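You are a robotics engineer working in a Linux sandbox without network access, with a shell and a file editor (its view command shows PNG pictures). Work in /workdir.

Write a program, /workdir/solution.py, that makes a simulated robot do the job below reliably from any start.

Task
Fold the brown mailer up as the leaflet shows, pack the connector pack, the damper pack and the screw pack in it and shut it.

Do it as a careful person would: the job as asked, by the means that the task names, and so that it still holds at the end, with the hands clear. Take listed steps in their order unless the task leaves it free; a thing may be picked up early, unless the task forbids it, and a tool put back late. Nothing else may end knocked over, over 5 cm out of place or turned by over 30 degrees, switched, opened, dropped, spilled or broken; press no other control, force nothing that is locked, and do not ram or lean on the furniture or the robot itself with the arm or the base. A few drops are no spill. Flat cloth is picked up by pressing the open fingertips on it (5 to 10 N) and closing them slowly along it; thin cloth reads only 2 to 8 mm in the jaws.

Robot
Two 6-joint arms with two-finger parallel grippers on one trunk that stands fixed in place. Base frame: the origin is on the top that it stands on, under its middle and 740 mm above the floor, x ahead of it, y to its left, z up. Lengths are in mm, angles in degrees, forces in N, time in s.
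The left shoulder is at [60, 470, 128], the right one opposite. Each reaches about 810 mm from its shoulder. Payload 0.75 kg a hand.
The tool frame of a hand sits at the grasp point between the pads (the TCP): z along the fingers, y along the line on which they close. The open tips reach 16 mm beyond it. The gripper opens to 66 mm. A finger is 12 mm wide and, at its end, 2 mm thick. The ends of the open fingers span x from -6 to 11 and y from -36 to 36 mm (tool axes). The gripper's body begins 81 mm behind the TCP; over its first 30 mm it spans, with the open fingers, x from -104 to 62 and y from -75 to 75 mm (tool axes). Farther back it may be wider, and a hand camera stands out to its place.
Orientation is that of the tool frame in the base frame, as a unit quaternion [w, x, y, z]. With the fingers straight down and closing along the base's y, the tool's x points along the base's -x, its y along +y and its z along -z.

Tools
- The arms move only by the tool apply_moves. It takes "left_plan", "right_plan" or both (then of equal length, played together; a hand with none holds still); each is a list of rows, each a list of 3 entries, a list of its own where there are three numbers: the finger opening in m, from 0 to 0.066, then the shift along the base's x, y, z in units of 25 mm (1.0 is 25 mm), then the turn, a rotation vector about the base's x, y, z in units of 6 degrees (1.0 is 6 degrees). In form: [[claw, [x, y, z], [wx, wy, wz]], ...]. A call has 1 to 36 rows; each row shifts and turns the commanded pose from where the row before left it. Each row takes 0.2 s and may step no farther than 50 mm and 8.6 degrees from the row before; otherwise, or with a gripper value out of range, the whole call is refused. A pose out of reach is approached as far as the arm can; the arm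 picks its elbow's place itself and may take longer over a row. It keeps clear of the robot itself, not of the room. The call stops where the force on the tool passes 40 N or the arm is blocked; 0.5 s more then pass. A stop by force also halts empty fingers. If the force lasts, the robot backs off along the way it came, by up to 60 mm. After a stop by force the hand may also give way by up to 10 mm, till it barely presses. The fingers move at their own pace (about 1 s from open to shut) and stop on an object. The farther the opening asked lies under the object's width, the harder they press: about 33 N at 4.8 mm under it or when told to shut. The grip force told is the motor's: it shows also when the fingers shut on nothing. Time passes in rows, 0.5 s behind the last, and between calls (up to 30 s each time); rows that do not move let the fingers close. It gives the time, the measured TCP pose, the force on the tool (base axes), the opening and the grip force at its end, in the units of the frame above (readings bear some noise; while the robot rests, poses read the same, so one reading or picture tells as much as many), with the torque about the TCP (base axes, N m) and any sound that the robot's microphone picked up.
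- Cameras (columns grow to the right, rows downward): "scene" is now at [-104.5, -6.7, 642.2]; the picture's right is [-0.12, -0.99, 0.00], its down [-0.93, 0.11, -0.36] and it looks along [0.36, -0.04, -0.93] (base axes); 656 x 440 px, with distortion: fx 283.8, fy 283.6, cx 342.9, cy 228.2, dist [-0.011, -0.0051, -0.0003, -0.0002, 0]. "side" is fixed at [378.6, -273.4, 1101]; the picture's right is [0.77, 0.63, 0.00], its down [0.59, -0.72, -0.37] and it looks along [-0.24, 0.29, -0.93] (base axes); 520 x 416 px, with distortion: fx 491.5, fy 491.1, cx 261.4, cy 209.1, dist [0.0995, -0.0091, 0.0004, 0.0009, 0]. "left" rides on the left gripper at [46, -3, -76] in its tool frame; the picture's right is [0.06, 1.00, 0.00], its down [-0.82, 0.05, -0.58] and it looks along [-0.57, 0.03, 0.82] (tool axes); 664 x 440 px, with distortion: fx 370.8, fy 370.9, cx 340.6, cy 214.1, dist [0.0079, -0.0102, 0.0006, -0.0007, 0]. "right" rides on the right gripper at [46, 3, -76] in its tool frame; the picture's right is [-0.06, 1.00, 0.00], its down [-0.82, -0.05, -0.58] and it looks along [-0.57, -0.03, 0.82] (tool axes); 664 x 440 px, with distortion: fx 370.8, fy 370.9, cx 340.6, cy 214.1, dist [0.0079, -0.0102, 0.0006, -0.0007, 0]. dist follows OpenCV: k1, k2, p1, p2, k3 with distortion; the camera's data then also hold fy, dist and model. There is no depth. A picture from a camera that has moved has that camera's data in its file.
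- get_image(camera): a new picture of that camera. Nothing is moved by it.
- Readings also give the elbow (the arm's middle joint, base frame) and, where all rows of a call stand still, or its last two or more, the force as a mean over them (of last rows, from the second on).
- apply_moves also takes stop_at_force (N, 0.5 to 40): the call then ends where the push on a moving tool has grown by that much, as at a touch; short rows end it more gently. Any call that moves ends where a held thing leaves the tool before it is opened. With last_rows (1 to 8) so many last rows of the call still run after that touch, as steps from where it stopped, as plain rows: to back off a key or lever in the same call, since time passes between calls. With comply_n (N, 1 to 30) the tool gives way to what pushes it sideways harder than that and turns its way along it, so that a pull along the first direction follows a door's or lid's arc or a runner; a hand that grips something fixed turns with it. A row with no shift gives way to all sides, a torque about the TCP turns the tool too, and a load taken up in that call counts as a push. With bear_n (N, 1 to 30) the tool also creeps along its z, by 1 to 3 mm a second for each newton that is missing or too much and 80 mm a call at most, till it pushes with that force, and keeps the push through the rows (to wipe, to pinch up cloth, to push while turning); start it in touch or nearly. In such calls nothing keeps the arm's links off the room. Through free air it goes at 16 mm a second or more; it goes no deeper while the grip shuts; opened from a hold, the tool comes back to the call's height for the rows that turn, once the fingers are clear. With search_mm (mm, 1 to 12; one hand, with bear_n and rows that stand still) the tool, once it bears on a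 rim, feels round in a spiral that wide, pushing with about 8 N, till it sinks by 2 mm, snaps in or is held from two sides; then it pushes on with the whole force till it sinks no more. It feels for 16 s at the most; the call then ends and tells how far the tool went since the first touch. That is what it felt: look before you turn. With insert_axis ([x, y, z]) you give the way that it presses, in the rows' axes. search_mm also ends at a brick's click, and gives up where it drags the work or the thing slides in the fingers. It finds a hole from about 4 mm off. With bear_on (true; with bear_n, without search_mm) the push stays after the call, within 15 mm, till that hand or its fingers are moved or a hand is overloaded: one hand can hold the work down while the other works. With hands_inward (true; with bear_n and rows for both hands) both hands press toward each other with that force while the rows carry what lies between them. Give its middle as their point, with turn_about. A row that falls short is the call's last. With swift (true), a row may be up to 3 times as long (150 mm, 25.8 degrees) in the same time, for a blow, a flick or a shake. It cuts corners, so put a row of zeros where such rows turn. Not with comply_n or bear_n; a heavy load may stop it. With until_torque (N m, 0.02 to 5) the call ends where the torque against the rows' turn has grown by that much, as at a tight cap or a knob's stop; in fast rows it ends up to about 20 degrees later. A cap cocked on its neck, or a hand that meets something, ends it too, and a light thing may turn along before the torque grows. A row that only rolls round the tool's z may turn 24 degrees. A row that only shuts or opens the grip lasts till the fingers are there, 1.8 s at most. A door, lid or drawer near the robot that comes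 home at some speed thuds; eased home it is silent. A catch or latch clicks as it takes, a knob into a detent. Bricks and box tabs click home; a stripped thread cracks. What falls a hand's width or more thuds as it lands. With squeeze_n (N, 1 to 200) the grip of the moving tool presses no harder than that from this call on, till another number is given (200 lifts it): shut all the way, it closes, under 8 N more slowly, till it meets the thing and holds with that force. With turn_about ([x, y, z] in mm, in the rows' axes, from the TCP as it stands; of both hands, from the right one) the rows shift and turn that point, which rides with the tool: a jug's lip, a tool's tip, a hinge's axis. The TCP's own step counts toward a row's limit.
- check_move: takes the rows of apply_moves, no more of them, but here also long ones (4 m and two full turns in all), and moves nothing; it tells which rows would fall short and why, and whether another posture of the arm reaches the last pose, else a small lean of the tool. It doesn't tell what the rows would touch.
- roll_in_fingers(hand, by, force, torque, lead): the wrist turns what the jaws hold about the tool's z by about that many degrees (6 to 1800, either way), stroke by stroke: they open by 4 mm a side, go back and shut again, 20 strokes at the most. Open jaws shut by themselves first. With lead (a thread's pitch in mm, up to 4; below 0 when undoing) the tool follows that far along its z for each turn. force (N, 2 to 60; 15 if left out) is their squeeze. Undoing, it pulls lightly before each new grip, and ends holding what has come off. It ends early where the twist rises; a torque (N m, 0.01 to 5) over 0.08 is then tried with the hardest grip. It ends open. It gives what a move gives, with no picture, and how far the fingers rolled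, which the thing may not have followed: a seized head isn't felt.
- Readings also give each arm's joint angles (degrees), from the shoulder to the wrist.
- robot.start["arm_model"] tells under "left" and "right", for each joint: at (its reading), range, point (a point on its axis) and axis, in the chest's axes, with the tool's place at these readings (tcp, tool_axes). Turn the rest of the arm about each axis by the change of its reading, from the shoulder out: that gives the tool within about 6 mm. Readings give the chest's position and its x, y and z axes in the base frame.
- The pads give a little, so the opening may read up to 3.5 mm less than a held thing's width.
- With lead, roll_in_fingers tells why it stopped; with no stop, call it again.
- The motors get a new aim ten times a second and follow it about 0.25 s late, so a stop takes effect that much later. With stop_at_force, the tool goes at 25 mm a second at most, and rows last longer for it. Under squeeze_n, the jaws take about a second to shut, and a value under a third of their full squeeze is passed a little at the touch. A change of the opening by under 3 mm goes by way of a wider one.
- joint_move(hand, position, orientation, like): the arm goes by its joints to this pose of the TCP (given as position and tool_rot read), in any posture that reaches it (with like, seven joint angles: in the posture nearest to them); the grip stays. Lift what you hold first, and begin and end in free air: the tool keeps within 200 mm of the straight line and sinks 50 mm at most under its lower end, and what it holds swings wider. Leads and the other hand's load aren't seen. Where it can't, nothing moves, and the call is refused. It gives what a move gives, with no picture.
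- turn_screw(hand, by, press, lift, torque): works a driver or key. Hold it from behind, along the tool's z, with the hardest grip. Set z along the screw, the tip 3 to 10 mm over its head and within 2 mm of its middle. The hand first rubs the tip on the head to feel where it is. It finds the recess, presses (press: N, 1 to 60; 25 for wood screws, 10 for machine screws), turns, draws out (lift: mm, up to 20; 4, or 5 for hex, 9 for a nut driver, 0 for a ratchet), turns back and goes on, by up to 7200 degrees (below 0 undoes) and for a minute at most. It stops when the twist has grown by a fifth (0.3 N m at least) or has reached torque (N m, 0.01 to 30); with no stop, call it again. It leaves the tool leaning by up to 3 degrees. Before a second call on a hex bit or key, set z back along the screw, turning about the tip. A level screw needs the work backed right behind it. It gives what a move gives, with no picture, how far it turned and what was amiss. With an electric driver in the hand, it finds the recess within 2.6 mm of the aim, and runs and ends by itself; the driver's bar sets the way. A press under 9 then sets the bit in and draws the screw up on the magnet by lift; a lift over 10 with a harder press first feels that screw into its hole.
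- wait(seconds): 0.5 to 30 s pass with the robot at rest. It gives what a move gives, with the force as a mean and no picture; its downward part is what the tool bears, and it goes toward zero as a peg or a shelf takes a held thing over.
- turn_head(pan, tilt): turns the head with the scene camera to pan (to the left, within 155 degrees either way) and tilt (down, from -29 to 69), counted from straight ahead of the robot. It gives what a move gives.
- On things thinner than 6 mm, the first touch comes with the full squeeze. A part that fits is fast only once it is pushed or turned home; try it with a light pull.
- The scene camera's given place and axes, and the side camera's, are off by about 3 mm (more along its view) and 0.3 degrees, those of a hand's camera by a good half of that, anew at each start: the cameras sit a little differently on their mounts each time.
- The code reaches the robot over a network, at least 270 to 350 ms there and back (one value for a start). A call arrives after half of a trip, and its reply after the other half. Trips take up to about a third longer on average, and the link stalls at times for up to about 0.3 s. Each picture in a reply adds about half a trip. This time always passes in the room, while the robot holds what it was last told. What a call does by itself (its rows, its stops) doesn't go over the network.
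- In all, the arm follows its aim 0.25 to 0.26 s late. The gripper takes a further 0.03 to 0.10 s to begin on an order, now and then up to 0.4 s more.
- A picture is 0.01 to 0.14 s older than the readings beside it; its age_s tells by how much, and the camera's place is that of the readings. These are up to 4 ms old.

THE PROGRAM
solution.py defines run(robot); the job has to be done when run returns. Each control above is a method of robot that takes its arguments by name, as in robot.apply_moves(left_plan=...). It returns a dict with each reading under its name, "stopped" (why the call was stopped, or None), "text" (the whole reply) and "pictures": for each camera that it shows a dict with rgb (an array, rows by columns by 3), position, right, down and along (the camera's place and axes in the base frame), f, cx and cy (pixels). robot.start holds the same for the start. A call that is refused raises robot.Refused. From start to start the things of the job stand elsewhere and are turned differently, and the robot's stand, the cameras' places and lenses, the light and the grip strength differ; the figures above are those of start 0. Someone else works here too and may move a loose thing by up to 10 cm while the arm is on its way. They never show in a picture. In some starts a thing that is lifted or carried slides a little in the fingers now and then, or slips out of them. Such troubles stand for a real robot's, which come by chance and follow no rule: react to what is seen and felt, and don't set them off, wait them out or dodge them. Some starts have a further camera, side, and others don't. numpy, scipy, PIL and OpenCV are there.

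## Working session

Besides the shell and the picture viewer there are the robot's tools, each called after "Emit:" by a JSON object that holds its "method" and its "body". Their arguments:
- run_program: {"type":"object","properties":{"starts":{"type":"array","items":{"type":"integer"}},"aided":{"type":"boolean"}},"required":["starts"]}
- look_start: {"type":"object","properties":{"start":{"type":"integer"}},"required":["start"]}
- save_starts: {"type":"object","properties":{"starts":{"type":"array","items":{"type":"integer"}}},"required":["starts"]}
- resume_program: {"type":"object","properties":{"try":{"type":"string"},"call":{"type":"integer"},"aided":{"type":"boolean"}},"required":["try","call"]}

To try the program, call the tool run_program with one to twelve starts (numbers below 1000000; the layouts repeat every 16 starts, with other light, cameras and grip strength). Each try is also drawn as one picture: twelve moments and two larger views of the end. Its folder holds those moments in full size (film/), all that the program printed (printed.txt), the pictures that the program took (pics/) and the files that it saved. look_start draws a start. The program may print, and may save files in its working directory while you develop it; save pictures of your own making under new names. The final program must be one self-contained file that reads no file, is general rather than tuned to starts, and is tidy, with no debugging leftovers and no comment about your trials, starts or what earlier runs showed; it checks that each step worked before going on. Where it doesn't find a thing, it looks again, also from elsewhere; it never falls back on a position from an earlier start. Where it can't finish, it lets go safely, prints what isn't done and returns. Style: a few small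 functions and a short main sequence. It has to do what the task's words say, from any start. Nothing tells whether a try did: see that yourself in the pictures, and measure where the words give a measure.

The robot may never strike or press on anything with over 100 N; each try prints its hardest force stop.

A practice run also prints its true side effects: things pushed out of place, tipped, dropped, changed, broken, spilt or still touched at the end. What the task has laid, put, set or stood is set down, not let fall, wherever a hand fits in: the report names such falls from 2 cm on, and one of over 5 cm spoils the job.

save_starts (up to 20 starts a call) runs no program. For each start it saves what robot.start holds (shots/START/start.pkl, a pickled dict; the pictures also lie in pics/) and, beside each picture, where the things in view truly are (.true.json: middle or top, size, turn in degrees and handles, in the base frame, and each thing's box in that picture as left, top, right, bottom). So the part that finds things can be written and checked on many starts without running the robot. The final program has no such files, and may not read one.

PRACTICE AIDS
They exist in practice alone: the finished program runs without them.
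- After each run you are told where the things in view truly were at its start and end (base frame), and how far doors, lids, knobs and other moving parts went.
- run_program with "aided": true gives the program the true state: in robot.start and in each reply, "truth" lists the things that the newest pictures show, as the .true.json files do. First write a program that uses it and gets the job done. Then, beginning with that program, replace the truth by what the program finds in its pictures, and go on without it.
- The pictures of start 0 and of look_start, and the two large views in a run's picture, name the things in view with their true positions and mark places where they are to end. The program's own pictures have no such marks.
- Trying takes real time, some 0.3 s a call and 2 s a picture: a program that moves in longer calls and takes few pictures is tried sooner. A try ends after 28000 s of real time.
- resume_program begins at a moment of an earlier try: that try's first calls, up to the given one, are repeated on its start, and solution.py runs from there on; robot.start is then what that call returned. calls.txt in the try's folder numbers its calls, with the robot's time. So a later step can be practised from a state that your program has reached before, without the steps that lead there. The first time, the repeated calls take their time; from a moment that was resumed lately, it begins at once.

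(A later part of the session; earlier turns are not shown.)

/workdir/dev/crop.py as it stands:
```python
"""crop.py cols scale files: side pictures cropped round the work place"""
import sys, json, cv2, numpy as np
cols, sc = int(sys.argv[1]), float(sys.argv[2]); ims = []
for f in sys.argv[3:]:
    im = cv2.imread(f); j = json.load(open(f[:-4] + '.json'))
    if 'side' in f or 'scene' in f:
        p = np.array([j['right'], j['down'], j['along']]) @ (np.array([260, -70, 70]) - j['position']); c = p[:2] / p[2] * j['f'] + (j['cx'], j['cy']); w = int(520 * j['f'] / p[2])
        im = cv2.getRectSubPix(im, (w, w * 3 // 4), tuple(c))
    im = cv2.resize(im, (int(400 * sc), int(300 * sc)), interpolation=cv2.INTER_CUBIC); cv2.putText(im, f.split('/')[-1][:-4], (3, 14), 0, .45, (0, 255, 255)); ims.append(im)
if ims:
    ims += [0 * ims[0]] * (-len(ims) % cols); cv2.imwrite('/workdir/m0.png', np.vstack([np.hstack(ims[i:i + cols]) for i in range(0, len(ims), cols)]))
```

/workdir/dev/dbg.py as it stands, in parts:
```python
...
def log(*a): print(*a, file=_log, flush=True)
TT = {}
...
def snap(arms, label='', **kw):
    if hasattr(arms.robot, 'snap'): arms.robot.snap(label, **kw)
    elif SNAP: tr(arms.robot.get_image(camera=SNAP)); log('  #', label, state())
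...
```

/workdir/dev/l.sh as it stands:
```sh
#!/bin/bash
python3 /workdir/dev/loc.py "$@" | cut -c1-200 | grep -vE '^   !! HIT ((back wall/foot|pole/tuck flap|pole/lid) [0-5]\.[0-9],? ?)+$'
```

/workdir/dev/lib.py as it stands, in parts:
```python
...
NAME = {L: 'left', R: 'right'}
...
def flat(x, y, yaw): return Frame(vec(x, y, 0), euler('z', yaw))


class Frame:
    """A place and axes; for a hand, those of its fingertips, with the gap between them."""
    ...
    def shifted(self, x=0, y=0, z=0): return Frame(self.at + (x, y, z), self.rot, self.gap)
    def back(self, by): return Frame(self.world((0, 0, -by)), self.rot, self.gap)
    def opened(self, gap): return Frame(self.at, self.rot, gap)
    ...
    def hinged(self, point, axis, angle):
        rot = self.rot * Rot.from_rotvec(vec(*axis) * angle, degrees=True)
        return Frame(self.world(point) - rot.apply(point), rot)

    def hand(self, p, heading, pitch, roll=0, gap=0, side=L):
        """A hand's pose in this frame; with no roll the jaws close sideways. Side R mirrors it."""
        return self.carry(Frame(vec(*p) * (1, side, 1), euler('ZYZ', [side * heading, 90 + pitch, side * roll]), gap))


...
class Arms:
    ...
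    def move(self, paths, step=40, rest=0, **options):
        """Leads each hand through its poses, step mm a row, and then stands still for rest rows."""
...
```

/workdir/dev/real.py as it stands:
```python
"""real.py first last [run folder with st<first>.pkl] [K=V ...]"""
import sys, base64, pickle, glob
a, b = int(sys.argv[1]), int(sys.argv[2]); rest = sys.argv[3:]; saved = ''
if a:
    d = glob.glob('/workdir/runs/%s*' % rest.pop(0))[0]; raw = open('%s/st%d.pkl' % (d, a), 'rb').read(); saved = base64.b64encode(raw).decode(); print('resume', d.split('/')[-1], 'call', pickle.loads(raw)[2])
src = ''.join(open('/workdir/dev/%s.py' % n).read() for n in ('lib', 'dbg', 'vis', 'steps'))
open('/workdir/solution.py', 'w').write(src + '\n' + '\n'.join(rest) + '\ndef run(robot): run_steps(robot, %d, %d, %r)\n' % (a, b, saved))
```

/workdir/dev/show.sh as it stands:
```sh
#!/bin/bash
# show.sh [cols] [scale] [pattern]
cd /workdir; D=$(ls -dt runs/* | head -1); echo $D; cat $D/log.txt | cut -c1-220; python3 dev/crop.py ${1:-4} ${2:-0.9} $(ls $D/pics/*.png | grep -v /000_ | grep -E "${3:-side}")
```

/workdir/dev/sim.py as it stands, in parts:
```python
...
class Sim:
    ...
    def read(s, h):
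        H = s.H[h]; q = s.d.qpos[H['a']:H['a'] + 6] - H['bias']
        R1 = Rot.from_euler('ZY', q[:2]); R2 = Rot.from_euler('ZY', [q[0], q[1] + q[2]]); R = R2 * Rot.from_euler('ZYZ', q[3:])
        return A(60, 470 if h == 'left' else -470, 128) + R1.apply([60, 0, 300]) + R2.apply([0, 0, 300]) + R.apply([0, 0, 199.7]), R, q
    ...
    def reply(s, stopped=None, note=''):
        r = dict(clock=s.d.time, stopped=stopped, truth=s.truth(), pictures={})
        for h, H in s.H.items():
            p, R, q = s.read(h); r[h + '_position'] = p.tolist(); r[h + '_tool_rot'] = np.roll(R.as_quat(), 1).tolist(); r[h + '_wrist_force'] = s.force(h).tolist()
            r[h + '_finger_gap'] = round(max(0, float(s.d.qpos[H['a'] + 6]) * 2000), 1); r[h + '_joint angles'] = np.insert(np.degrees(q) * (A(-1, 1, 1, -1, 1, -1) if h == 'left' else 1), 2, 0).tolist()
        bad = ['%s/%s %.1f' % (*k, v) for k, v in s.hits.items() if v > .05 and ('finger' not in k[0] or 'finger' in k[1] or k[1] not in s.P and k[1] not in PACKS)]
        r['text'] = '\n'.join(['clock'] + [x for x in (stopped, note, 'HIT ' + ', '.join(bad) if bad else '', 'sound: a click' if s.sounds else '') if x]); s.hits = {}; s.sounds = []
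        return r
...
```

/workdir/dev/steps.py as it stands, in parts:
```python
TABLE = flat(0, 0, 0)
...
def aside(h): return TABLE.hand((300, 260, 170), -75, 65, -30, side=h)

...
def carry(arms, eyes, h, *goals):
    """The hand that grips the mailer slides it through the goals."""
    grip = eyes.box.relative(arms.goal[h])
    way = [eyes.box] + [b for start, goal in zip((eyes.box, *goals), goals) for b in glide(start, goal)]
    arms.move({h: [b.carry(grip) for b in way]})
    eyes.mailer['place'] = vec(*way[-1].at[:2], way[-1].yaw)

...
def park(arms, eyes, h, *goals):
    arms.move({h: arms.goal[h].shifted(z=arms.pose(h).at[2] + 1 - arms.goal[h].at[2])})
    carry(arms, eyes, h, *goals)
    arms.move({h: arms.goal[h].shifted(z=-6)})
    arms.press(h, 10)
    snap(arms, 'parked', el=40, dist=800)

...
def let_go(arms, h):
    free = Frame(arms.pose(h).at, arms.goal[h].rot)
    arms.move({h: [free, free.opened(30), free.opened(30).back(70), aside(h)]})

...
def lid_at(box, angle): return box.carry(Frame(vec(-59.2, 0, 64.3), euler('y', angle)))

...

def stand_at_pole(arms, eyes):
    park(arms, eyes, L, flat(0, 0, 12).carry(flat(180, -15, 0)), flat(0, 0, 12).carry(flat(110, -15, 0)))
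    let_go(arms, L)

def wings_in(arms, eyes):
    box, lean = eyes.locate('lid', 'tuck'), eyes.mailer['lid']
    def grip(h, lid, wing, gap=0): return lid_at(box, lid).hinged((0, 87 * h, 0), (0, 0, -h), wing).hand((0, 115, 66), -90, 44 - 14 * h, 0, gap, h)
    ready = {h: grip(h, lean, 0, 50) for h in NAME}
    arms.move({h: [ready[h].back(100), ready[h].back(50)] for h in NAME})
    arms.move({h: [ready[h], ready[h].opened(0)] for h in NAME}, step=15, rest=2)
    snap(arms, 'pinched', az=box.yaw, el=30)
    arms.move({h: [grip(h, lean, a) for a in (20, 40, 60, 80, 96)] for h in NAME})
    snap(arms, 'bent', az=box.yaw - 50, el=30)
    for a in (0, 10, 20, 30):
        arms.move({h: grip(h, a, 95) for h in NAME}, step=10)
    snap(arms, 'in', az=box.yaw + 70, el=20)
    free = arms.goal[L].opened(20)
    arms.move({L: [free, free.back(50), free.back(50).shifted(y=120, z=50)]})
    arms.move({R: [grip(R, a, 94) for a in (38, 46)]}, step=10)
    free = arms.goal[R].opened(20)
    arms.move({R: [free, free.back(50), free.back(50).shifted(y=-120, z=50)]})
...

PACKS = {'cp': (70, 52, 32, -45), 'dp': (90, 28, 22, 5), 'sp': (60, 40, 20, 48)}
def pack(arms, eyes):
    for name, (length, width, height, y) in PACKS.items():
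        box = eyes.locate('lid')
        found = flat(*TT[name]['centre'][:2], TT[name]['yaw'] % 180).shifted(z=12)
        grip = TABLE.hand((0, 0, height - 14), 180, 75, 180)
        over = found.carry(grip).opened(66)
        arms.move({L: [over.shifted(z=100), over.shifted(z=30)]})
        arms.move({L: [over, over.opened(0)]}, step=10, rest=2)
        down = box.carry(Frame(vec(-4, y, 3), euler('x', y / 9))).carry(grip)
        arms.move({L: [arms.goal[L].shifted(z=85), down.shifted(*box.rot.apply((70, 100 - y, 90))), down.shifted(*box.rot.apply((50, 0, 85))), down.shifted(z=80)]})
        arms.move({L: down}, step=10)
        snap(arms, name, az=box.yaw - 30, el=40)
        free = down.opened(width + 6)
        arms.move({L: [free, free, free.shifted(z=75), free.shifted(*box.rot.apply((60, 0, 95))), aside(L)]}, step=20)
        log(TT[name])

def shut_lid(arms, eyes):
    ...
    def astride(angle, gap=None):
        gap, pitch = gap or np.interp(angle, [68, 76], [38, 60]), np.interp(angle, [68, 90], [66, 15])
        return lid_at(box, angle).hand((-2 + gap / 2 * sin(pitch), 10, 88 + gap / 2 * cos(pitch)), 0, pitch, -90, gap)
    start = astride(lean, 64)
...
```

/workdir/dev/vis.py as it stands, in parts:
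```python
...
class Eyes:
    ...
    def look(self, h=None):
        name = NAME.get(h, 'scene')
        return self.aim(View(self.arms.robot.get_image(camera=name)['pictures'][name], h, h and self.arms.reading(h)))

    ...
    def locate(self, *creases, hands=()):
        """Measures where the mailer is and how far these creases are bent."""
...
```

```bash
cd /workdir/dev; sed -i "s/TT\[name\]\['yaw'\] % 180)/TT[name]['yaw'] % 180 - 180)/" steps.py; sed -i "s/if v > .05 and ('finger' not in k\[0\]/if v > (.05 if 'left ' in k[0] or 'right ' in k[0] else 6) and ('finger' not in k[0]/" sim.py; ./l.sh 14 16
```

```text
== 14 pack Lbe=90 Lfe=90 Liw=90 Low=90 Lwt=90 Rbe=90 Rfe=90 Riw=90 Row=90 Rwt=90 bw=84 fw=83 lid=-18 tf=52 box=114,13,1/12/0
255 l(69 263 60) e(0 0 0) r0 F(1 1 4) g66 | 
258 l(69 263 31) e(0 0 1) r0 F(-1 -1 14) g51 | 
264 l(-4 -42 105) e(0 1 4) r0 F(1 -1 1) g51 | 
267 l(-4 -43 24) e(0 1 3) r0 F(2 1 10) g51 | 
273 l(233 203 170) e(0 0 0) r0 F(2 -3 1) g0 | 
{'name': 'connector pack', 'centre': [120.0, -31.0, 19.0], 'yaw': -168.0, 'tilt': 0}
276 l(145 240 50) e(0 0 0) r0 F(0 1 3) g66 | 
280 l(145 240 20) e(0 0 0) r0 F(-1 -1 9) g27 | 
285 l(-4 6 95) e(0 1 4) r0 F(1 -2 1) g27 | 
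   !! HIT base/connector pack 7.7
287 l(-4 5 20) e(0 0 9) r0 F(2 6 17) g27 | 
   !! HIT base/connector pack 8.3
293 l(233 204 170) e(0 0 0) r0 F(2 -4 1) g0 | box=114,12,1/12/0
{'name': 'damper pack', 'centre': [109.0, 17.0, 14.0], 'yaw': -168.0, 'tilt': 0}
296 l(-6 287 48) e(0 0 0) r0 F(2 0 3) g66 | 
299 l(-6 287 18) e(0 0 0) r0 F(0 -1 12) g39 | 
304 l(-4 48 92) e(0 0 3) r0 F(1 -3 0) g39 | 
   !! HIT base/damper pack 7.5
307 l(-4 48 18) e(0 0 9) r0 F(3 7 19) g39 | 
   !! HIT base/damper pack 8.1
313 l(233 204 170) e(0 0 0) r0 F(1 -4 2) g0 | 
{'name': 'screw pack', 'centre': [100.0, 59.0, 13.0], 'yaw': -167.0, 'tilt': 0}
== 15 wings_in Lbe=90 Lfe=90 Liw=90 Low=89 Lwt=90 Rbe=90 Rfe=90 Riw=90 Row=90 Rwt=90 bw=84 fw=83 lid=-19 tf=51 box=114,12,1/12/0
318 l(-89 158 151) e(0 0 1) r0 F(1 3 3) g50 r(-94 -142 167) e(0 0 0) r0 F(-1 -2 2) g50 | 
321 l(-77 117 126) e(-1 -1 0) r0 F(-5 1 1) g0 r(-80 -111 127) e(0 1 0) r0 F(2 2 2) g1 | bw=91 box=112,10,2/13/0
   !! HIT back wall/foot 28.7
325 l(-53 84 137) e(0 0 1) r0 F(1 3 0) g2 r(-58 -85 136) e(-1 -1 0) r0 F(-3 -7 3) g2 | Llw=96 Rlw=95 bw=87 lid=-14 tf=43 box=115,13,2/13/0
327 l(-28 84 131) e(1 0 0) r0 F(0 2 2) g2 r(-34 -85 131) e(-2 0 0) r0 F(-5 -5 0) g2 | bw=89 lid=3 box=113,13,1/13/0
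328 l(-17 84 124) e(1 0 0) r0 F(1 1 1) g2 r(-22 -86 125) e(-1 0 1) r0 F(-4 -5 1) g2 | lid=12
329 l(-7 84 116) e(1 0 -1) r0 F(-2 2 2) g2 r(-11 -86 118) e(0 0 1) r0 F(-2 2 -2) g2 | lid=21 box=113,13,2/13/0
330 l(2 83 107) e(1 0 -1) r0 F(0 6 0) g2 r(-1 -87 109) e(0 -1 1) r0 F(-4 -5 2) g2 | Rlw=93 bw=92 lid=30 box=112,13,2/13/0
   !! HIT back wall/foot 8.1
333 l(94 183 157) e(0 0 0) r0 F(1 -4 -1) g20 | Llw=87 Rlw=91 lid=40 tf=11 box=107,18,5/17/2
335 r(4 -94 94) e(-1 1 3) r0 F(-4 -4 3) g2 | Rlw=88 lid=58 tf=1 box=108,20,9/16/4
   !! joints {-1: array([  46. ,   31.9,   86.1,   41.4,  128.9, -147. ])}
   !! right row 2 out of reach: limit [  56.    52.1   59.8   54.6  126.2 -133.3]
336 r(18 -90 93) e(-8 117 -58) r0 F(-4 -4 1) g20 | tf=3 box=112,17,1/14/0
TROUBLE a move was cut short
== end Lbe=90 Lfe=90 Liw=90 Llw=88 Low=89 Lwt=90 Rbe=90 Rfe=90 Riw=90 Rlw=88 Row=89 Rwt=90 bw=92 fw=83 lid=57 tf=3 box=112,17,1/14/0
```

View /workdir/m0.png

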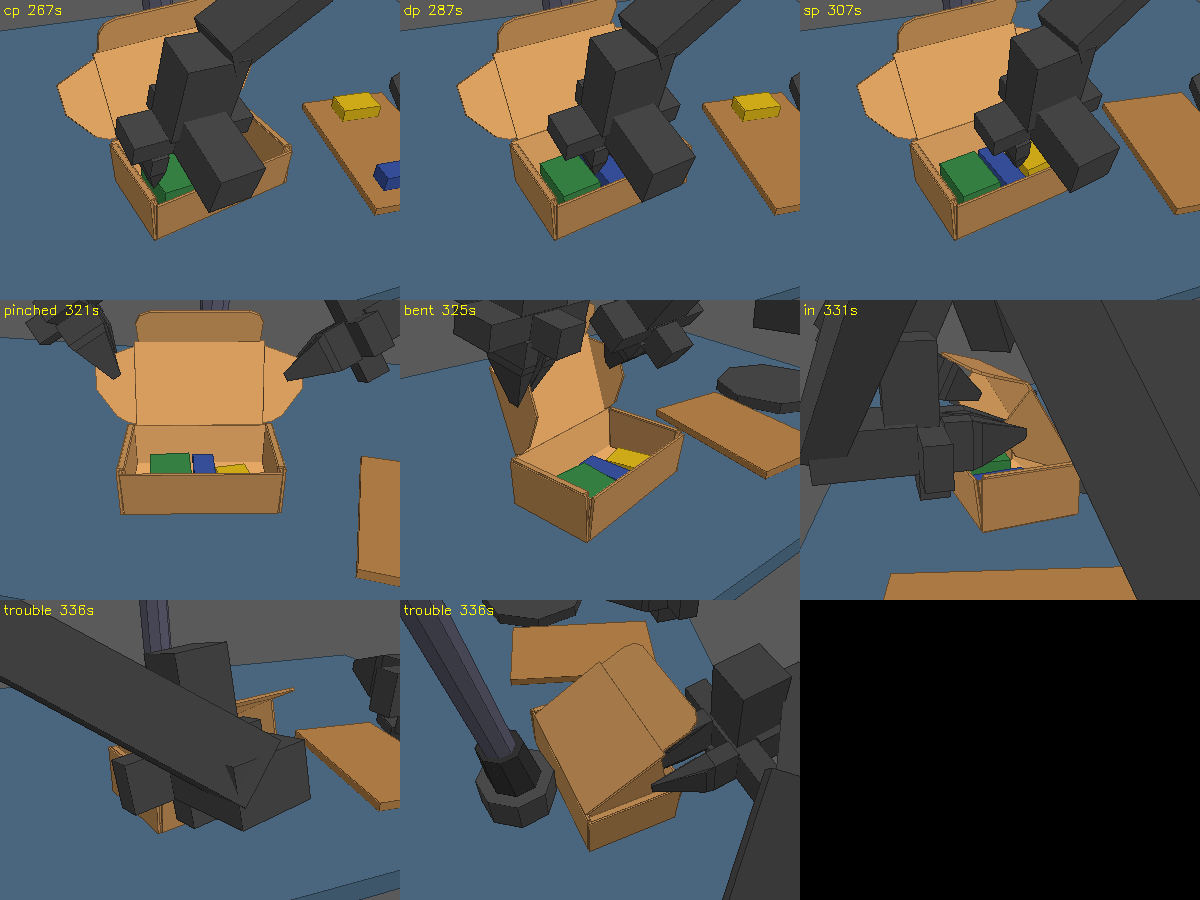

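```bash
cd /workdir/dev; python3 - <<'E'
s=open('steps.py').read()
a=s.index('def stand_at_pole'); b=s.index('PACKS = ')
s=s[:a]+'''def stand_at_pole(arms, eyes):
    park(arms, eyes, L, flat(200, -10, 0), flat(120, -5, 0))
    let_go(arms, L)

def wings_in(arms, eyes):
    box, lean = eyes.locate('lid', 'tuck'), eyes.mailer['lid']
    def grip(h, lid, wing, gap=0): return lid_at(box, lid).hinged((0, 87 * h, 0), (0, 0, -h), wing).hand((0, 117, 60), -90, 42, 0, gap, h)
    ready = {h: grip(h, lean, 0, 50) for h in NAME}
    arms.move({h: [ready[h].back(100), ready[h].back(50)] for h in NAME})
    arms.move({h: [ready[h], ready[h].opened(0)] for h in NAME}, step=15, rest=2)
    snap(arms, 'pinched', az=box.yaw, el=30)
    arms.move({h: [grip(h, lean, a) for a in (20, 40, 60, 80, 94)] for h in NAME})
    snap(arms, 'bent', az=box.yaw - 50, el=30)
    for a in (0, 10, 20, 30, 36):
        arms.move({h: grip(h, a, 94) for h in NAME}, step=10)
    snap(arms, 'in', az=box.yaw + 70, el=20)
    out = {h: Frame(arms.goal[h].back(42).at, grip(h, 36, 80).rot, 20) for h in NAME}
    arms.move({h: [arms.goal[h].opened(16), out[h], out[h].shifted(y=90 * h, z=20), aside(h)] for h in NAME})

'''+s[b:]
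s=s.replace("32, -45), 'dp': (90, 28, 22, 5), 'sp': (60, 40, 20, 48)","32, -49), 'dp': (90, 28, 22, 5), 'sp': (60, 40, 20, 50)").replace("height - 14","height - 12")
open('steps.py','w').write(s)
E
./l.sh 13 16 | tail -32
```

```text
304 l(-4 50 91) e(0 0 0) r0 F(2 -5 0) g39 | 
307 l(-4 50 14) e(0 1 3) r0 F(1 2 11) g39 | 
313 l(177 262 170) e(0 0 0) r0 F(3 -3 1) g0 | box=123,-2,1/0/0
{'name': 'screw pack', 'centre': [120.0, 49.0, 13.0], 'yaw': 179.0, 'tilt': 0}
== 15 wings_in Lbe=90 Lfe=90 Liw=90 Low=89 Lwt=90 Rbe=90 Rfe=90 Riw=90 Row=90 Rwt=90 bw=83 fw=83 lid=-21 tf=51 box=123,-2,1/0/0
316 l(-93 155 151) e(0 1 0) r0 F(-1 2 3) g50 r(-93 -155 151) e(0 -1 0) r0 F(-1 -3 3) g50 | 
319 l(-79 117 120) e(-8 1 0) r1 F(-6 3 0) g0 r(-78 -119 120) e(-7 -1 -1) r1 F(4 0 3) g0 | bw=92 lid=-23 box=113,-1,2/0/0
323 l(-51 84 130) e(0 0 -1) r0 F(0 6 -1) g2 r(-51 -86 131) e(0 0 0) r0 F(-1 -5 -1) g2 | Llw=94 Rlw=93 bw=86 lid=-15 box=121,-1,2/0/1
   !! HIT right rail/left rail 12.3
325 l(-23 84 124) e(0 0 -1) r0 F(-3 5 -2) g2 r(-23 -86 124) e(0 0 0) r0 F(-3 -5 0) g2 | bw=90 lid=1 box=117,-1,3/0/1
326 l(-13 85 117) e(1 0 -1) r0 F(-3 5 -1) g2 r(-13 -85 118) e(0 0 0) r0 F(-3 -5 0) g2 | lid=10 box=117,-2,3/0/2
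327 l(-4 85 109) e(1 0 -1) r0 F(-4 5 -1) g2 r(-4 -85 111) e(0 0 0) r0 F(-4 -5 1) g2 | bw=92 lid=19
329 l(3 85 100) e(0 0 -1) r0 F(-4 5 0) g2 r(2 -85 102) e(0 0 1) r0 F(-4 -4 2) g2 | lid=28 box=117,-2,4/0/2
330 l(6 85 94) e(0 0 -1) r0 F(-4 5 1) g2 r(6 -85 96) e(-1 0 1) r0 F(-4 -4 2) g2 | lid=34
336 l(182 262 170) e(0 0 0) r0 F(3 -2 1) g0 r(182 -258 170) e(0 0 0) r0 F(3 2 1) g0 | Llw=86 Rlw=86 lid=32 box=118,-2,1/0/0
== 16 shut_lid Lbe=90 Lfe=90 Liw=90 Llw=86 Low=89 Lwt=90 Rbe=90 Rfe=90 Riw=90 Rlw=86 Row=89 Rwt=90 bw=92 fw=83 lid=32 tf=51 box=118,-2,1/0/0
   !! joints {1: array([ -75.9,   23.1,   58.1,   -8.2,   99.7, -167.2])}
341 l(28 10 205) e(0 0 0) r0 F(0 7 -2) g64 | 
   !! joints {1: array([ -77.1,   21.7,   73.3,   -8. ,   85.5, -166.1])}
343 l(17 10 139) e(0 0 3) r0 F(2 -1 3) g64 | tf=87
   !! joints {1: array([ -76.2,   22.8,   73.4,  -10.6,   86.3, -165.1])}
344 l(14 10 135) e(2 0 4) r0 F(2 -1 7) g38 | lid=34 tf=103 box=117,-2,1/0/0
346 l(32 10 110) e(3 0 3) r0 F(1 5 3) g38 | Llw=88 Rlw=88 lid=52
347 l(37 10 99) e(4 0 3) r1 F(0 5 2) g38 | lid=59
349 l(40 10 89) e(4 0 3) r1 F(0 5 3) g38 | lid=65
350 l(50 9 78) e(-2 -1 7) r1 F(2 -3 5) g60 | lid=69 tf=96
351 l(56 9 69) e(0 -1 5) r1 F(3 -2 4) g60 | lid=79 tf=94
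352 l(59 9 59) e(1 -1 4) r0 F(1 -2 4) g60 | lid=87 tf=89
354 l(59 9 57) e(1 -1 6) r1 F(0 0 5) g60 | lid=89
355 l(59 9 52) e(1 -1 6) r1 F(1 1 12) g60 | lid=91 tf=86
360 l(183 262 170) e(0 0 0) r0 F(2 -4 1) g0 | 
== end Lbe=90 Lfe=90 Liw=90 Llw=88 Low=90 Lwt=90 Rbe=90 Rfe=90 Riw=90 Rlw=88 Row=90 Rwt=90 bw=92 fw=83 lid=91 tf=86 box=117,-2,1/0/0
```

View /workdir/m0.png

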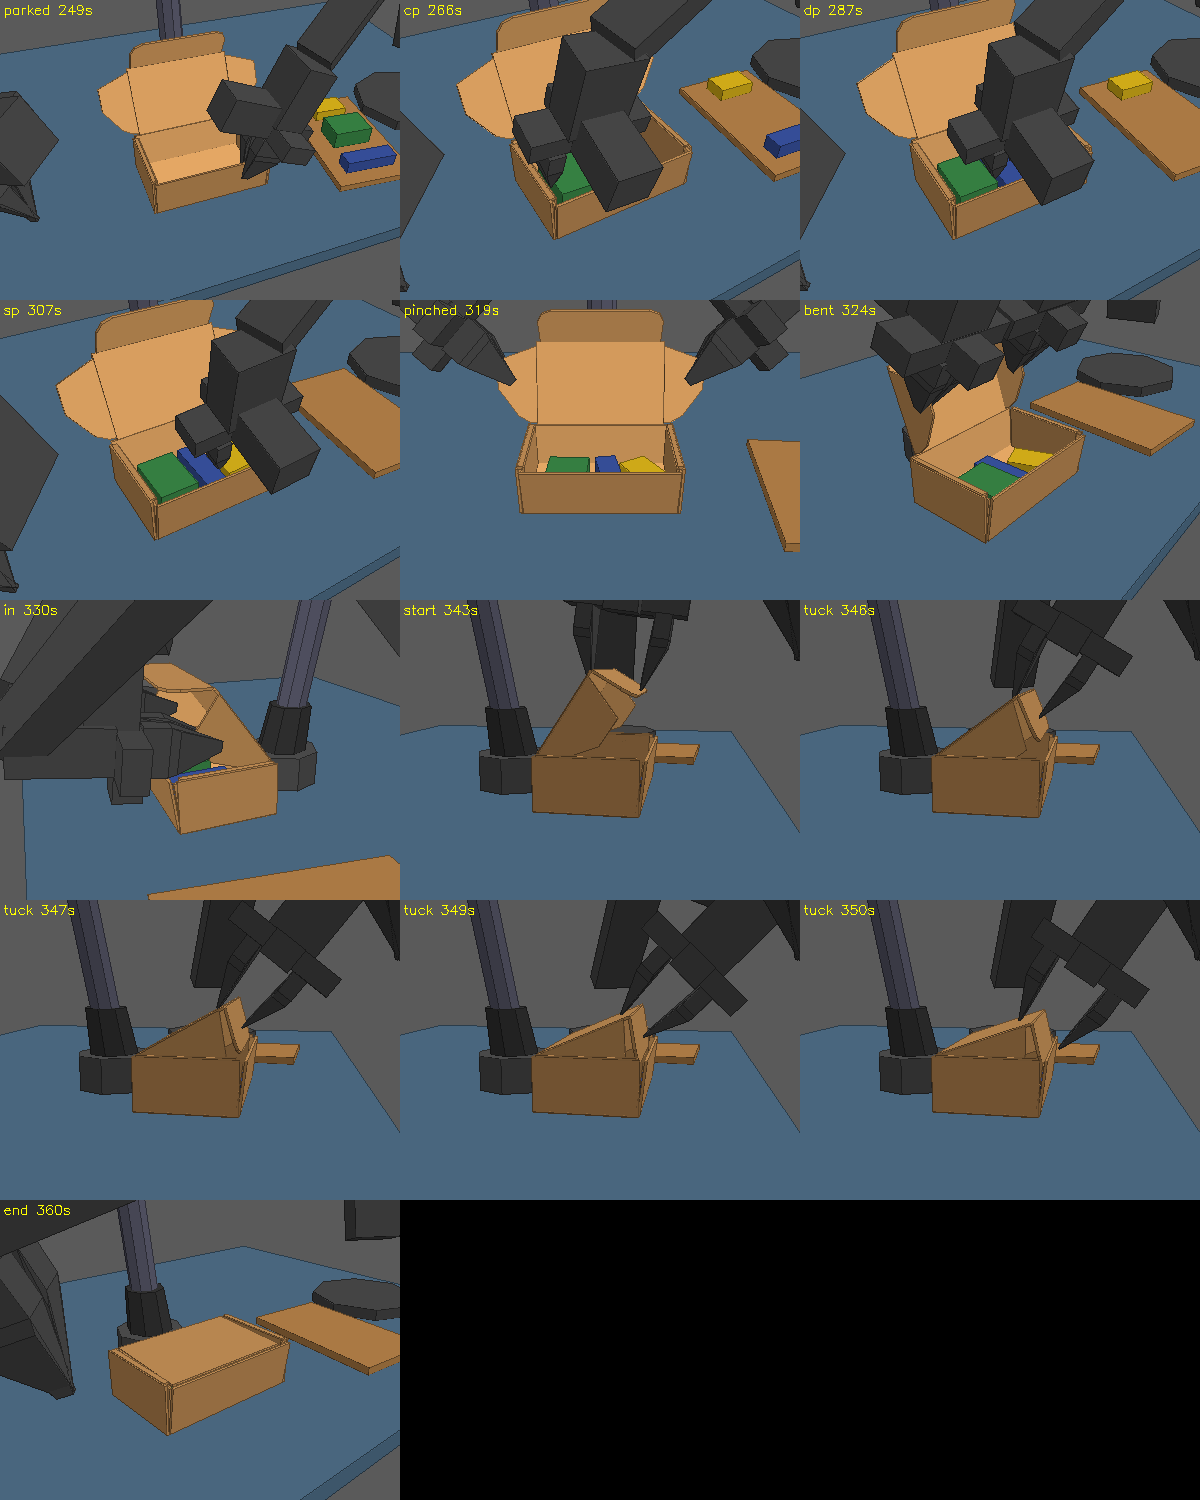

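```bash
cd /workdir/dev; sed -i 's/(20, 40, 60, 80, 94)/(20, 40, 60, 80, 92)/; s/grip(h, a, 94)/grip(h, a, 92)/; s/88 + gap \/ 2 \* cos(pitch)), 0, pitch, -90, gap)/88 + gap \/ 2 * cos(pitch)), 0, pitch, 90, gap)/' steps.py; ./l.sh 15 16 | grep -E '!!|=='; python3 real.py 4 16 026
```

```text
== 15 wings_in Lbe=90 Lfe=90 Liw=90 Low=89 Lwt=90 Rbe=90 Rfe=90 Riw=90 Row=90 Rwt=90 bw=83 fw=83 lid=-21 tf=51 box=123,-2,1/0/0
== 16 shut_lid Lbe=90 Lfe=90 Liw=90 Llw=86 Low=89 Lwt=90 Rbe=90 Rfe=90 Riw=90 Rlw=86 Row=89 Rwt=90 bw=92 fw=83 lid=32 tf=51 box=117,-2,1/0/0
   !! HIT screw pack/right lid wing 6.6
   !! HIT screw pack/right lid wing 7.0
== end Lbe=90 Lfe=90 Liw=90 Llw=88 Low=89 Lwt=90 Rbe=90 Rfe=90 Riw=90 Rlw=88 Row=89 Rwt=90 bw=91 fw=83 lid=81 tf=93 box=116,-2,1/0/0
resume 026_start6 call 54
```

Emit:
{"method": "resume_program", "body": {"try": "026_start6", "call": 54, "aided": true}}

```text
start 6: the program ran to its end; ended at 329 s after 108 calls; force stops 1, the hardest at 48 N; side effects: none; picture: runs/029_start6/film.png
truly, at the start (base frame, mm): brown mailer middle [165.0, -93.0, 2.0], turned 75.0 degrees; connector pack middle [130.0, 284.0, 28.0], turned 84.0 degrees; brown mailer inside top [161.0, -92.0, 3.0], turned 75.0 degrees; damper pack middle [209.0, 277.0, 23.0], turned 89.0 degrees; screw pack middle [52.0, 291.0, 22.0], turned 79.0 degrees; parts board middle [127.0, 284.0, 6.0], turned 85.0 degrees; brown mailer left front ear middle [219.0, -234.0, 2.0], turned to -0.0 degrees (shut 90.0, open 0.0); brown mailer left inner wall middle [112.0, -285.0, 2.0], turned to 0.0 degrees (shut 90.0, open 0.0); brown mailer left wall top middle [121.0, -252.0, 2.0], turned to 0.0 degrees (shut 90.0, open 0.0); brown mailer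 left outer wall middle [130.0, -219.0, 2.0], turned to -0.0 degrees (shut 90.0, open 0.0); brown mailer right inner wall middle [218.0, 99.0, 2.0], turned to 0.0 degrees (shut 90.0, open 0.0); brown mailer front wall middle [252.0, -117.0, 2.0], turned to 0.0 degrees (shut 90.0, open 0.0); brown mailer right wall top middle [209.0, 66.0, 2.0], turned to 0.0 degrees (shut 90.0, open 0.0)
truly, at the end (base frame, mm): brown mailer middle [119.0, -4.0, 2.0], turned 90.0 degrees; connector pack middle [157.0, 270.0, 28.0], turned 83.0 degrees; damper pack middle [209.0, 277.0, 23.0], turned 89.0 degrees; screw pack middle [52.0, 291.0, 22.0], turned 79.0 degrees; parts board middle [127.0, 284.0, 6.0], turned 85.0 degrees; brown mailer right outer wall middle [118.0, 94.0, 33.0], turned to 89.6 degrees (shut 90.0, open 0.0); brown mailer right wall top middle [118.0, 91.0, 65.0], turned to 90.5 degrees (shut 90.0, open 0.0); brown mailer right front ear middle [153.0, 91.0, 33.0], turned to 89.5 degrees (shut 90.0, open 0.0); brown mailer right inner wall middle [118.0, 87.0, 33.0], turned to 88.8 degrees (shut 90.0, open 0.0); brown mailer right back ear middle [86.0, 91.0, 31.0], turned to 89.5 degrees (shut 90.0, open 0.0); brown mailer right lid wing middle [48.0, 106.0, 121.0], turned to 0.4 degrees (shut 90.0, open 0.0); brown mailer left wall top middle [119.0, -99.0, 65.0], turned to 81.5 degrees (shut 90.0, open 0.0); brown mailer front wall middle [179.0, -4.0, 33.0], turned to 87.2 degrees (shut 90.0, open 0.0); brown mailer left outer wall middle [119.0, -103.0, 33.0], turned to 89.6 degrees (shut 90.0, open 0.0); brown mailer left inner wall middle [119.0, -95.0, 35.0], turned to 97.8 degrees (shut 90.0, open 0.0); brown mailer back wall middle [60.0, -4.0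, 33.0], turned to 90.5 degrees (shut 90.0, open 0.0)
truly, parts that move: brown mailer left front ear turns from 90 (shut) to 0 (open) degrees: -0 at the start, -0.8 to 162.1 on the way, 89.5 at the end; brown mailer left inner wall turns from 90 (shut) to 0 (open) degrees: 0 at the start, 0 to 109.2 on the way, 97.8 at the end; brown mailer left wall top turns from 90 (shut) to 0 (open) degrees: 0 at the start, 0 to 99 on the way, 81.5 at the end; brown mailer left outer wall turns from 90 (shut) to 0 (open) degrees: -0 at the start, -0 to 90.4 on the way, 89.6 at the end; brown mailer right inner wall turns from 90 (shut) to 0 (open) degrees: 0 at the start, 0 to 109.3 on the way, 88.8 at the end; brown mailer front wall turns from 90 (shut) to 0 (open) degrees: 0 at the start, 0 to 90.3 on the way, 87.2 at the end; brown mailer right wall top turns from 90 (shut) to 0 (open) degrees: 0 at the start, 0 to 99.2 on the way, 90.5 at the end; brown mailer left back ear turns from 90 (shut) to 0 (open) degrees: 1.3 at the start, -4.4 to 161.6 on the way, 90 at the end
```

```bash
cd /workdir/dev; ./show.sh
```

```text
runs/029_start6
== 4 earsleft call 54 bw=67 fw=67 lid=-15 box=303,-149,2/-93/0
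  see 0 [ 304.6 -152.3  -93.3] err [ 1.6 -3.3 -0.3] fw 69(67) bw 66(67) lid -15(-15) q 0.89
114 r(92 -77 78) e(1 2 1) r0 F(-2 0 0) g40 | 
118 r(61 -55 32) e(0 2 0) r1 F(1 0 1) g2 | fw=87 box=304,-151,2/-93/0
119 r(61 -55 33) e(0 1 -1) r0 F(1 -1 0) g2 | bw=65 box=302,-151,2/-93/1
123 r(60 -55 33) e(2 0 0) r1 F(0 -2 0) g2 | box=242,-73,2/-26/0
124 r(60 -55 32) e(2 3 4) r1 F(0 -3 14) g2 | box=242,-71,2/-25/0
  # parked 
  see 1 [241.8 -71.3 -25.2] err [-0.2 -0.3 -0.2] bw 66(64) lid -18(-15) q 0.94
128 l(95 128 30) e(0 -2 6) r1 F(1 -1 1) g0 | box=242,-70,2/-25/0
132 l(20 100 20) e(2 4 -4) r1 F(4 0 -2) g0 | Lfe=84
134 l(41 53 24) e(-1 -1 0) r0 F(-5 2 1) g0 | Lfe=163
  # ear 
140 l(-86 324 170) e(1 0 0) r0 F(3 -1 0) g0 | Lfe=86
143 l(-95 131 23) e(-1 1 -1) r0 F(-1 1 2) g0 | box=243,-70,2/-25/0
146 l(-17 97 24) e(0 1 0) r0 F(-3 1 1) g0 | Lbe=89 bw=72
149 l(-39 56 25) e(3 3 1) r0 F(-3 2 1) g0 | Lbe=147 bw=55
  # ear 
154 l(-86 323 170) e(1 0 0) r0 F(3 0 2) g0 | Lbe=78
== 5 raise_sideleft call 72 Lbe=78 Lfe=86 bw=56 fw=87 lid=-15 box=243,-70,2/-25/0
155 r(61 -54 33) e(2 2 0) r1 F(0 2 -1) g2 | box=242,-72,2/-26/0
157 r(61 -55 32) e(0 1 -1) r0 F(-1 -3 2) g2 | box=277,-61,2/-24/0
158 r(61 -55 32) e(1 3 5) r1 F(0 -4 15) g2 | box=280,-59,2/-25/0
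  # parked 
  see 2 [280.1 -59.9 -24.6] err [ 0.1 -0.9  0.4] bw 57(56) lid -15(-15) q 0.94
163 l(25 203 -21) e(1 -1 4) r1 F(1 0 -1) g0 | 
166 l(11 93 103) e(1 3 -3) r1 F(-1 1 -2) g0 | Lbe=89 Lfe=90 Liw=5 Low=89 Lwt=6
  # up 
== 6 square_at_pole call 80 Lbe=89 Lfe=90 Liw=5 Low=89 Lwt=6 bw=56 fw=87 lid=-15 box=280,-59,2/-25/0
171 l(-117 298 170) e(0 1 0) r0 F(3 0 1) g0 | Lbe=78 Lfe=86 Low=43
172 r(61 -55 32) e(2 2 -1) r0 F(0 0 -1) g2 | box=280,-60,2/-25/0
176 r(61 -55 31) e(6 4 -2) r2 F(5 -1 2) g2 | Lbe=83 bw=88 lid=-13 box=82,-75,2/-44/0
178 r(59 -54 31) e(3 5 4) r1 F(5 -6 23) g2 | Lbe=85 fw=90
  # parked 
  see 3 [ 83.  -74.6 -43.4] err [ 1.  -0.6  0.6] bw 82(89) lid -2(-13) Low 38(43) q 0.91
182 l(27 228 52) e(0 0 2) r0 F(1 0 1) g0 | Liw=1 Low=39 Lwt=1 bw=90 box=82,-74,2/-43/0
185 l(13 105 104) e(0 2 -3) r1 F(0 1 -2) g0 | Lbe=89 Lfe=89 Low=85 Lwt=3 box=81,-74,2/-43/0
== 7 roll_sideleft call 88 Lbe=89 Lfe=89 Liw=2 Low=85 Lwt=3 bw=90 fw=90 lid=-13 box=81,-74,2/-43/0
188 l(14 82 55) e(2 0 6) r1 F(-2 1 2) g56 | Liw=12 Low=88 Lwt=72
191 l(12 81 22) e(-1 -3 5) r1 F(-4 1 1) g40 | Liw=47 Low=90 Lwt=99
192 l(11 84 15) e(-1 -4 3) r1 F(2 -2 2) g32 | Liw=58
194 l(11 88 15) e(-1 -9 8) r1 F(4 -5 6) g21 | Liw=82 Lwt=85
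196 l(12 94 16) e(-1 -3 8) r1 F(0 -1 9) g8 | Liw=109 Lwt=71
199 l(7 94 77) e(-1 2 -4) r1 F(4 -4 0) g0 | Liw=102 Lwt=77 box=82,-73,2/-43/1
   !! heard: click, click
200 l(8 92 67) e(0 -1 5) r0 F(0 1 7) g0 | Liw=98 Lwt=82 box=81,-73,2/-43/0
202 l(8 92 67) e(0 -1 11) r1 F(-2 2 18) g0 | Liw=92 Lwt=88
203 l(7 91 67) e(0 -1 13) r1 F(-5 3 18) g0 | Liw=89 Lwt=91 box=82,-73,2/-43/0
205 l(-67 394 171) e(0 1 1) r0 F(3 1 0) g0 | box=81,-73,2/-43/0
  # shut 
== 8 hand_over call 99 Lbe=90 Lfe=90 Liw=89 Low=90 Lwt=91 bw=91 fw=89 lid=-13 box=81,-73,2/-43/0
207 r(60 -55 31) e(4 3 -1) r2 F(2 2 -2) g2 | box=80,-75,2/-43/0
210 r(60 -54 32) e(1 -1 0) r1 F(-2 -2 2) g2 | box=235,-30,2/12/1
211 r(60 -54 31) e(3 1 6) r1 F(-1 -3 11) g2 | box=237,-28,2/12/0
  # parked 
215 r(13 -240 167) e(0 0 -3) r0 F(2 1 0) g0 | 
== 9 earsright call 104 Lbe=90 Lfe=90 Liw=89 Low=90 Lwt=91 bw=91 fw=88 lid=-13 box=237,-28,2/12/0
  see 4 [238.3 -27.3  11.9] err [ 1.3  0.7 -0.1] fw 91(88) bw 93(91) lid -17(-13) q 0.96
218 l(59 82 84) e(0 1 2) r0 F(0 0 1) g40 | 
222 l(60 56 35) e(-1 0 3) r0 F(0 3 1) g2 | box=237,-26,2/12/0
223 l(60 55 36) e(-1 0 0) r0 F(0 -1 -1) g2 | box=237,-25,3/12/1
225 l(60 56 38) e(0 1 2) r0 F(0 3 0) g2 | fw=86 box=239,-68,3/25/2
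226 l(60 56 35) e(0 -1 5) r0 F(0 1 6) g2 | box=240,-69,2/25/0
227 l(60 56 35) e(0 -2 7) r1 F(0 3 10) g2 | box=241,-70,2/25/0
  # parked 
  see 5 [242.8 -72.9  24.7] err [ 1.8 -2.9 -0.3] bw 92(91) lid -15(-13) q 0.92
231 r(95 -134 25) e(0 1 1) r0 F(1 1 0) g0 | box=241,-71,2/25/0
234 r(25 -104 21) e(2 -3 -3) r1 F(3 -1 0) g0 | Rfe=81 box=238,-70,2/23/0
237 r(40 -60 20) e(-1 -2 -4) r1 F(-2 -2 -2) g0 | Rfe=162 box=242,-71,2/25/0
  # ear 
241 r(-26 -196 169) e(2 0 -1) r1 F(2 1 0) g0 | Rfe=86
244 r(-95 -134 22) e(0 -1 -2) r0 F(-1 0 1) g0 | 
248 r(-17 -101 22) e(0 -2 -2) r1 F(-3 -2 1) g0 | Rbe=86
250 r(-39 -58 24) e(3 -1 0) r0 F(-2 -1 1) g0 | Rbe=162
  # ear 
255 r(-26 -196 168) e(2 0 -2) r1 F(2 0 1) g0 | 
== 10 raise_sideright call 123 Lbe=90 Lfe=90 Liw=89 Low=90 Lwt=91 Rbe=162 Rfe=86 bw=91 fw=87 lid=-13 box=242,-71,2/25/0
256 l(60 56 36) e(-1 -1 0) r0 F(0 -1 -1) g2 | box=240,-70,2/26/0
258 l(60 56 38) e(-1 2 2) r0 F(-1 3 0) g2 | box=276,-54,3/25/1
259 l(60 56 35) e(0 -1 5) r1 F(1 2 9) g2 | box=278,-56,2/25/0
  # parked 
  see 6 [280.2 -58.5  24.8] err [ 2.2 -2.5 -0.2] bw 92(91) lid -16(-13) q 0.89
263 r(25 -207 -30) e(0 2 -5) r1 F(2 -1 -3) g0 | 
267 r(11 -95 103) e(0 -1 -3) r1 F(1 0 -2) g0 | Rbe=90 Rfe=89 Riw=6 Row=88 Rwt=6
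  # up 
== 11 roll_sideright call 131 Lbe=90 Lfe=90 Liw=89 Low=90 Lwt=90 Rbe=90 Rfe=89 Riw=6 Row=89 Rwt=6 bw=91 fw=87 lid=-13 box=278,-56,2/25/0
271 r(13 -84 52) e(3 0 2) r0 F(-3 -1 4) g56 | Riw=12 Rwt=75
273 r(11 -83 19) e(1 3 2) r1 F(-3 0 3) g40 | Riw=50 Rwt=99
275 r(11 -87 13) e(1 3 1) r0 F(0 0 2) g35 | Riw=59
276 r(11 -89 13) e(0 10 5) r1 F(2 3 10) g22 | Riw=82 Rwt=85
278 r(12 -95 12) e(1 4 4) r1 F(-1 1 6) g8 | Riw=109 Rwt=71 box=278,-57,2/25/0
281 r(8 -95 77) e(1 0 -4) r1 F(4 2 0) g0 | Riw=102 Rwt=77 box=278,-58,4/25/1
   !! heard: click, click
283 r(7 -95 67) e(1 0 5) r0 F(-3 -1 16) g0 | Riw=99 Rwt=81 box=278,-57,2/25/0
284 r(7 -95 67) e(1 0 8) r0 F(-5 -3 18) g0 | 
286 r(-64 -193 169) e(2 0 -1) r0 F(2 0 2) g0 | 
  # shut 
== 12 bend_tuck call 141 Lbe=90 Lfe=90 Liw=89 Low=90 Lwt=90 Rbe=90 Rfe=90 Riw=98 Row=90 Rwt=81 bw=91 fw=87 lid=-14 box=278,-57,2/25/0
287 l(61 56 36) e(-1 0 0) r0 F(-1 0 -2) g2 | box=277,-56,2/26/1
289 l(60 56 35) e(-1 0 0) r0 F(0 -3 0) g2 | box=267,-8,2/26/0
290 l(60 57 35) e(-1 -1 5) r0 F(-1 2 7) g2 | box=268,-9,2/26/0
291 l(60 56 34) e(0 -2 7) r1 F(-2 3 11) g2 | box=269,-9,2/26/0
  # parked 
  see 7 [270.1 -10.2  25.9] err [ 1.1 -1.2 -0.1] lid -15(-14) q 0.92
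296 r(-99 -95 220) e(0 0 -2) r0 F(0 1 1) g60 | box=269,-10,2/26/0
300 r(-93 -61 201) e(2 0 -2) r0 F(-1 -1 2) g2 | 
305 r(-55 -61 169) e(3 0 5) r1 F(1 1 6) g2 | lid=-11 tf=118
  # tuck 
308 r(-65 -61 194) e(1 0 -1) r1 F(3 0 2) g2 | lid=-13 tf=59
313 r(-81 -238 169) e(1 1 -1) r0 F(2 0 0) g0 | 
== 13 stand_at_pole call 153 Lbe=90 Lfe=90 Liw=89 Low=90 Lwt=90 Rbe=90 Rfe=90 Riw=98 Row=90 Rwt=82 bw=90 fw=87 lid=-13 tf=59 box=269,-10,2/26/0
314 l(60 56 36) e(0 0 0) r0 F(-1 0 -2) g2 | box=268,-8,2/26/0
317 l(61 55 35) e(0 -1 0) r1 F(0 -3 -1) g2 | box=119,-3,2/1/0
318 l(60 57 34) e(-1 -2 5) r0 F(-1 4 14) g2 | box=119,-4,2/0/0
  # parked 
323 l(180 263 171) e(-1 -1 1) r0 F(0 0 -2) g0 | 
== 14 pack call 158 Lbe=90 Lfe=90 Liw=89 Low=90 Lwt=90 Rbe=90 Rfe=90 Riw=98 Row=90 Rwt=82 bw=90 fw=87 lid=-13 tf=59 box=119,-4,2/0/0
  see 8 [117.4  -5.4   0.1] err [-1.6 -1.4  0.1] lid -11(-13) q 0.93
326 l(11 289 62) e(0 1 0) r1 F(0 -1 2) g66 | 
   !! stops so far: 1, the hardest at 48 N | stopped in row 4 (left hand): the force on the tool passed its limit at 48 N (the readings are from after the stop); the commanded pose is now the measured one
328 l(12 287 44) e(1 -1 12) r3 F(-2 0 6) g64 | 
TROUBLE a move was cut short
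  #  
== end call 162 Lbe=90 Lfe=90 Liw=89 Low=90 Lwt=90 Rbe=90 Rfe=90 Riw=98 Row=90 Rwt=82 bw=90 fw=87 lid=-13 tf=59 box=119,-4,2/0/0
```

```bash
cd /workdir/dev; python3 - <<'E'
s=open('steps.py').read()
old=s[s.index("        found = flat(*TT"):s.index("        arms.move({L: [over, over.opened(0)]}")]
new='''        grip = TABLE.hand((0, 0, height - 12), 180, 75, 180)
        for z in (100, 45, 30):
            found = flat(*TT[name]['centre'][:2], TT[name]['yaw'] % 180 - 180).shifted(z=12)
            over = found.carry(grip).opened(66)
            arms.move({L: over.shifted(z=z)})
            eyes.look(L); log(TT[name])
'''
open('steps.py','w').write(s.replace(old,new))
E
python3 real.py 14 16 029
```

```text
resume 029_start6 call 158
```

Emit:
{"method": "resume_program", "body": {"try": "029_start6", "call": 158, "aided": true}}

```text
start 6: the program ran to its end; ended at 408 s after 39 calls; force stops 0; side effects: none; picture: runs/030_start6/film.png
truly, at the start (base frame, mm): brown mailer middle [165.0, -93.0, 2.0], turned 75.0 degrees; connector pack middle [130.0, 284.0, 28.0], turned 84.0 degrees; brown mailer inside top [161.0, -92.0, 3.0], turned 75.0 degrees; damper pack middle [209.0, 277.0, 23.0], turned 89.0 degrees; screw pack middle [52.0, 291.0, 22.0], turned 79.0 degrees; parts board middle [127.0, 284.0, 6.0], turned 85.0 degrees; brown mailer left front ear middle [219.0, -234.0, 2.0], turned to -0.0 degrees (shut 90.0, open 0.0); brown mailer left inner wall middle [112.0, -285.0, 2.0], turned to 0.0 degrees (shut 90.0, open 0.0); brown mailer left wall top middle [121.0, -252.0, 2.0], turned to 0.0 degrees (shut 90.0, open 0.0); brown mailer left outer wall middle [130.0, -219.0, 2.0], turned to -0.0 degrees (shut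 90.0, open 0.0); brown mailer right inner wall middle [218.0, 99.0, 2.0], turned to 0.0 degrees (shut 90.0, open 0.0); brown mailer front wall middle [252.0, -117.0, 2.0], turned to 0.0 degrees (shut 90.0, open 0.0); brown mailer right wall top middle [209.0, 66.0, 2.0], turned to 0.0 degrees (shut 90.0, open 0.0)
truly, at the end (base frame, mm): brown mailer middle [122.0, -7.0, 2.0], turned 89.0 degrees; connector pack middle [117.0, -57.0, 19.0], turned 179.0 degrees; brown mailer inside top [118.0, -7.0, 3.0], turned 89.0 degrees; damper pack middle [118.0, -11.0, 14.0], turned -180.0 degrees; screw pack middle [119.0, 40.0, 13.0], turned 179.0 degrees; brown mailer left lid wing middle [50.0, -117.0, 121.0], turned to 0.7 degrees (shut 90.0, open 0.0); brown mailer right lid wing middle [52.0, 104.0, 121.0], turned to 0.4 degrees (shut 90.0, open 0.0); brown mailer left wall top middle [121.0, -102.0, 65.0], turned to 81.5 degrees (shut 90.0, open 0.0); brown mailer right wall top middle [123.0, 88.0, 65.0], turned to 90.5 degrees (shut 90.0, open 0.0); parts board middle [127.0, 284.0, 6.0], turned 85.0 degrees; brown mailer left outer wall middle [121.0, -106.0, 33.0], turned to 89.6 degrees (shut 90.0, open 0.0); brown mailer right outer wall middle [123.0, 92.0, 33.0], turned to 89.6 degrees (shut 90.0, open 0.0); brown mailer left inner wall middle [121.0, -98.0, 35.0], turned to 97.8 degrees (shut 90.0, open 0.0); brown mailer left front ear middle [155.0, -103.0, 33.0], turned to 89.5 degrees (shut 90.0, open 0.0); brown mailer right front ear middle [157.0, 88.0, 33.0], turned to 89.5 degrees (shut 90.0, open 0.0); brown mailer right inner wall middle [123.0, 84.0, 33.0], turned to 88.9 degrees (shut 90.0, open 0.0)
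truly, parts that move: brown mailer left front ear turns from 90 (shut) to 0 (open) degrees: -0 at the start, -0.8 to 162.1 on the way, 89.5 at the end; brown mailer left inner wall turns from 90 (shut) to 0 (open) degrees: 0 at the start, 0 to 109.2 on the way, 97.8 at the end; brown mailer left wall top turns from 90 (shut) to 0 (open) degrees: 0 at the start, 0 to 99 on the way, 81.5 at the end; brown mailer left outer wall turns from 90 (shut) to 0 (open) degrees: -0 at the start, -0 to 90.4 on the way, 89.6 at the end; brown mailer right inner wall turns from 90 (shut) to 0 (open) degrees: 0 at the start, 0 to 109.3 on the way, 88.9 at the end; brown mailer front wall turns from 90 (shut) to 0 (open) degrees: 0 at the start, 0 to 90.3 on the way, 87.2 at the end; brown mailer right wall top turns from 90 (shut) to 0 (open) degrees: 0 at the start, 0 to 99.2 on the way, 90.5 at the end; brown mailer right front ear turns from 90 (shut) to 0 (open) degrees: -0.7 at the start, -0.7 to 163.5 on the way, 89.5 at the end
```

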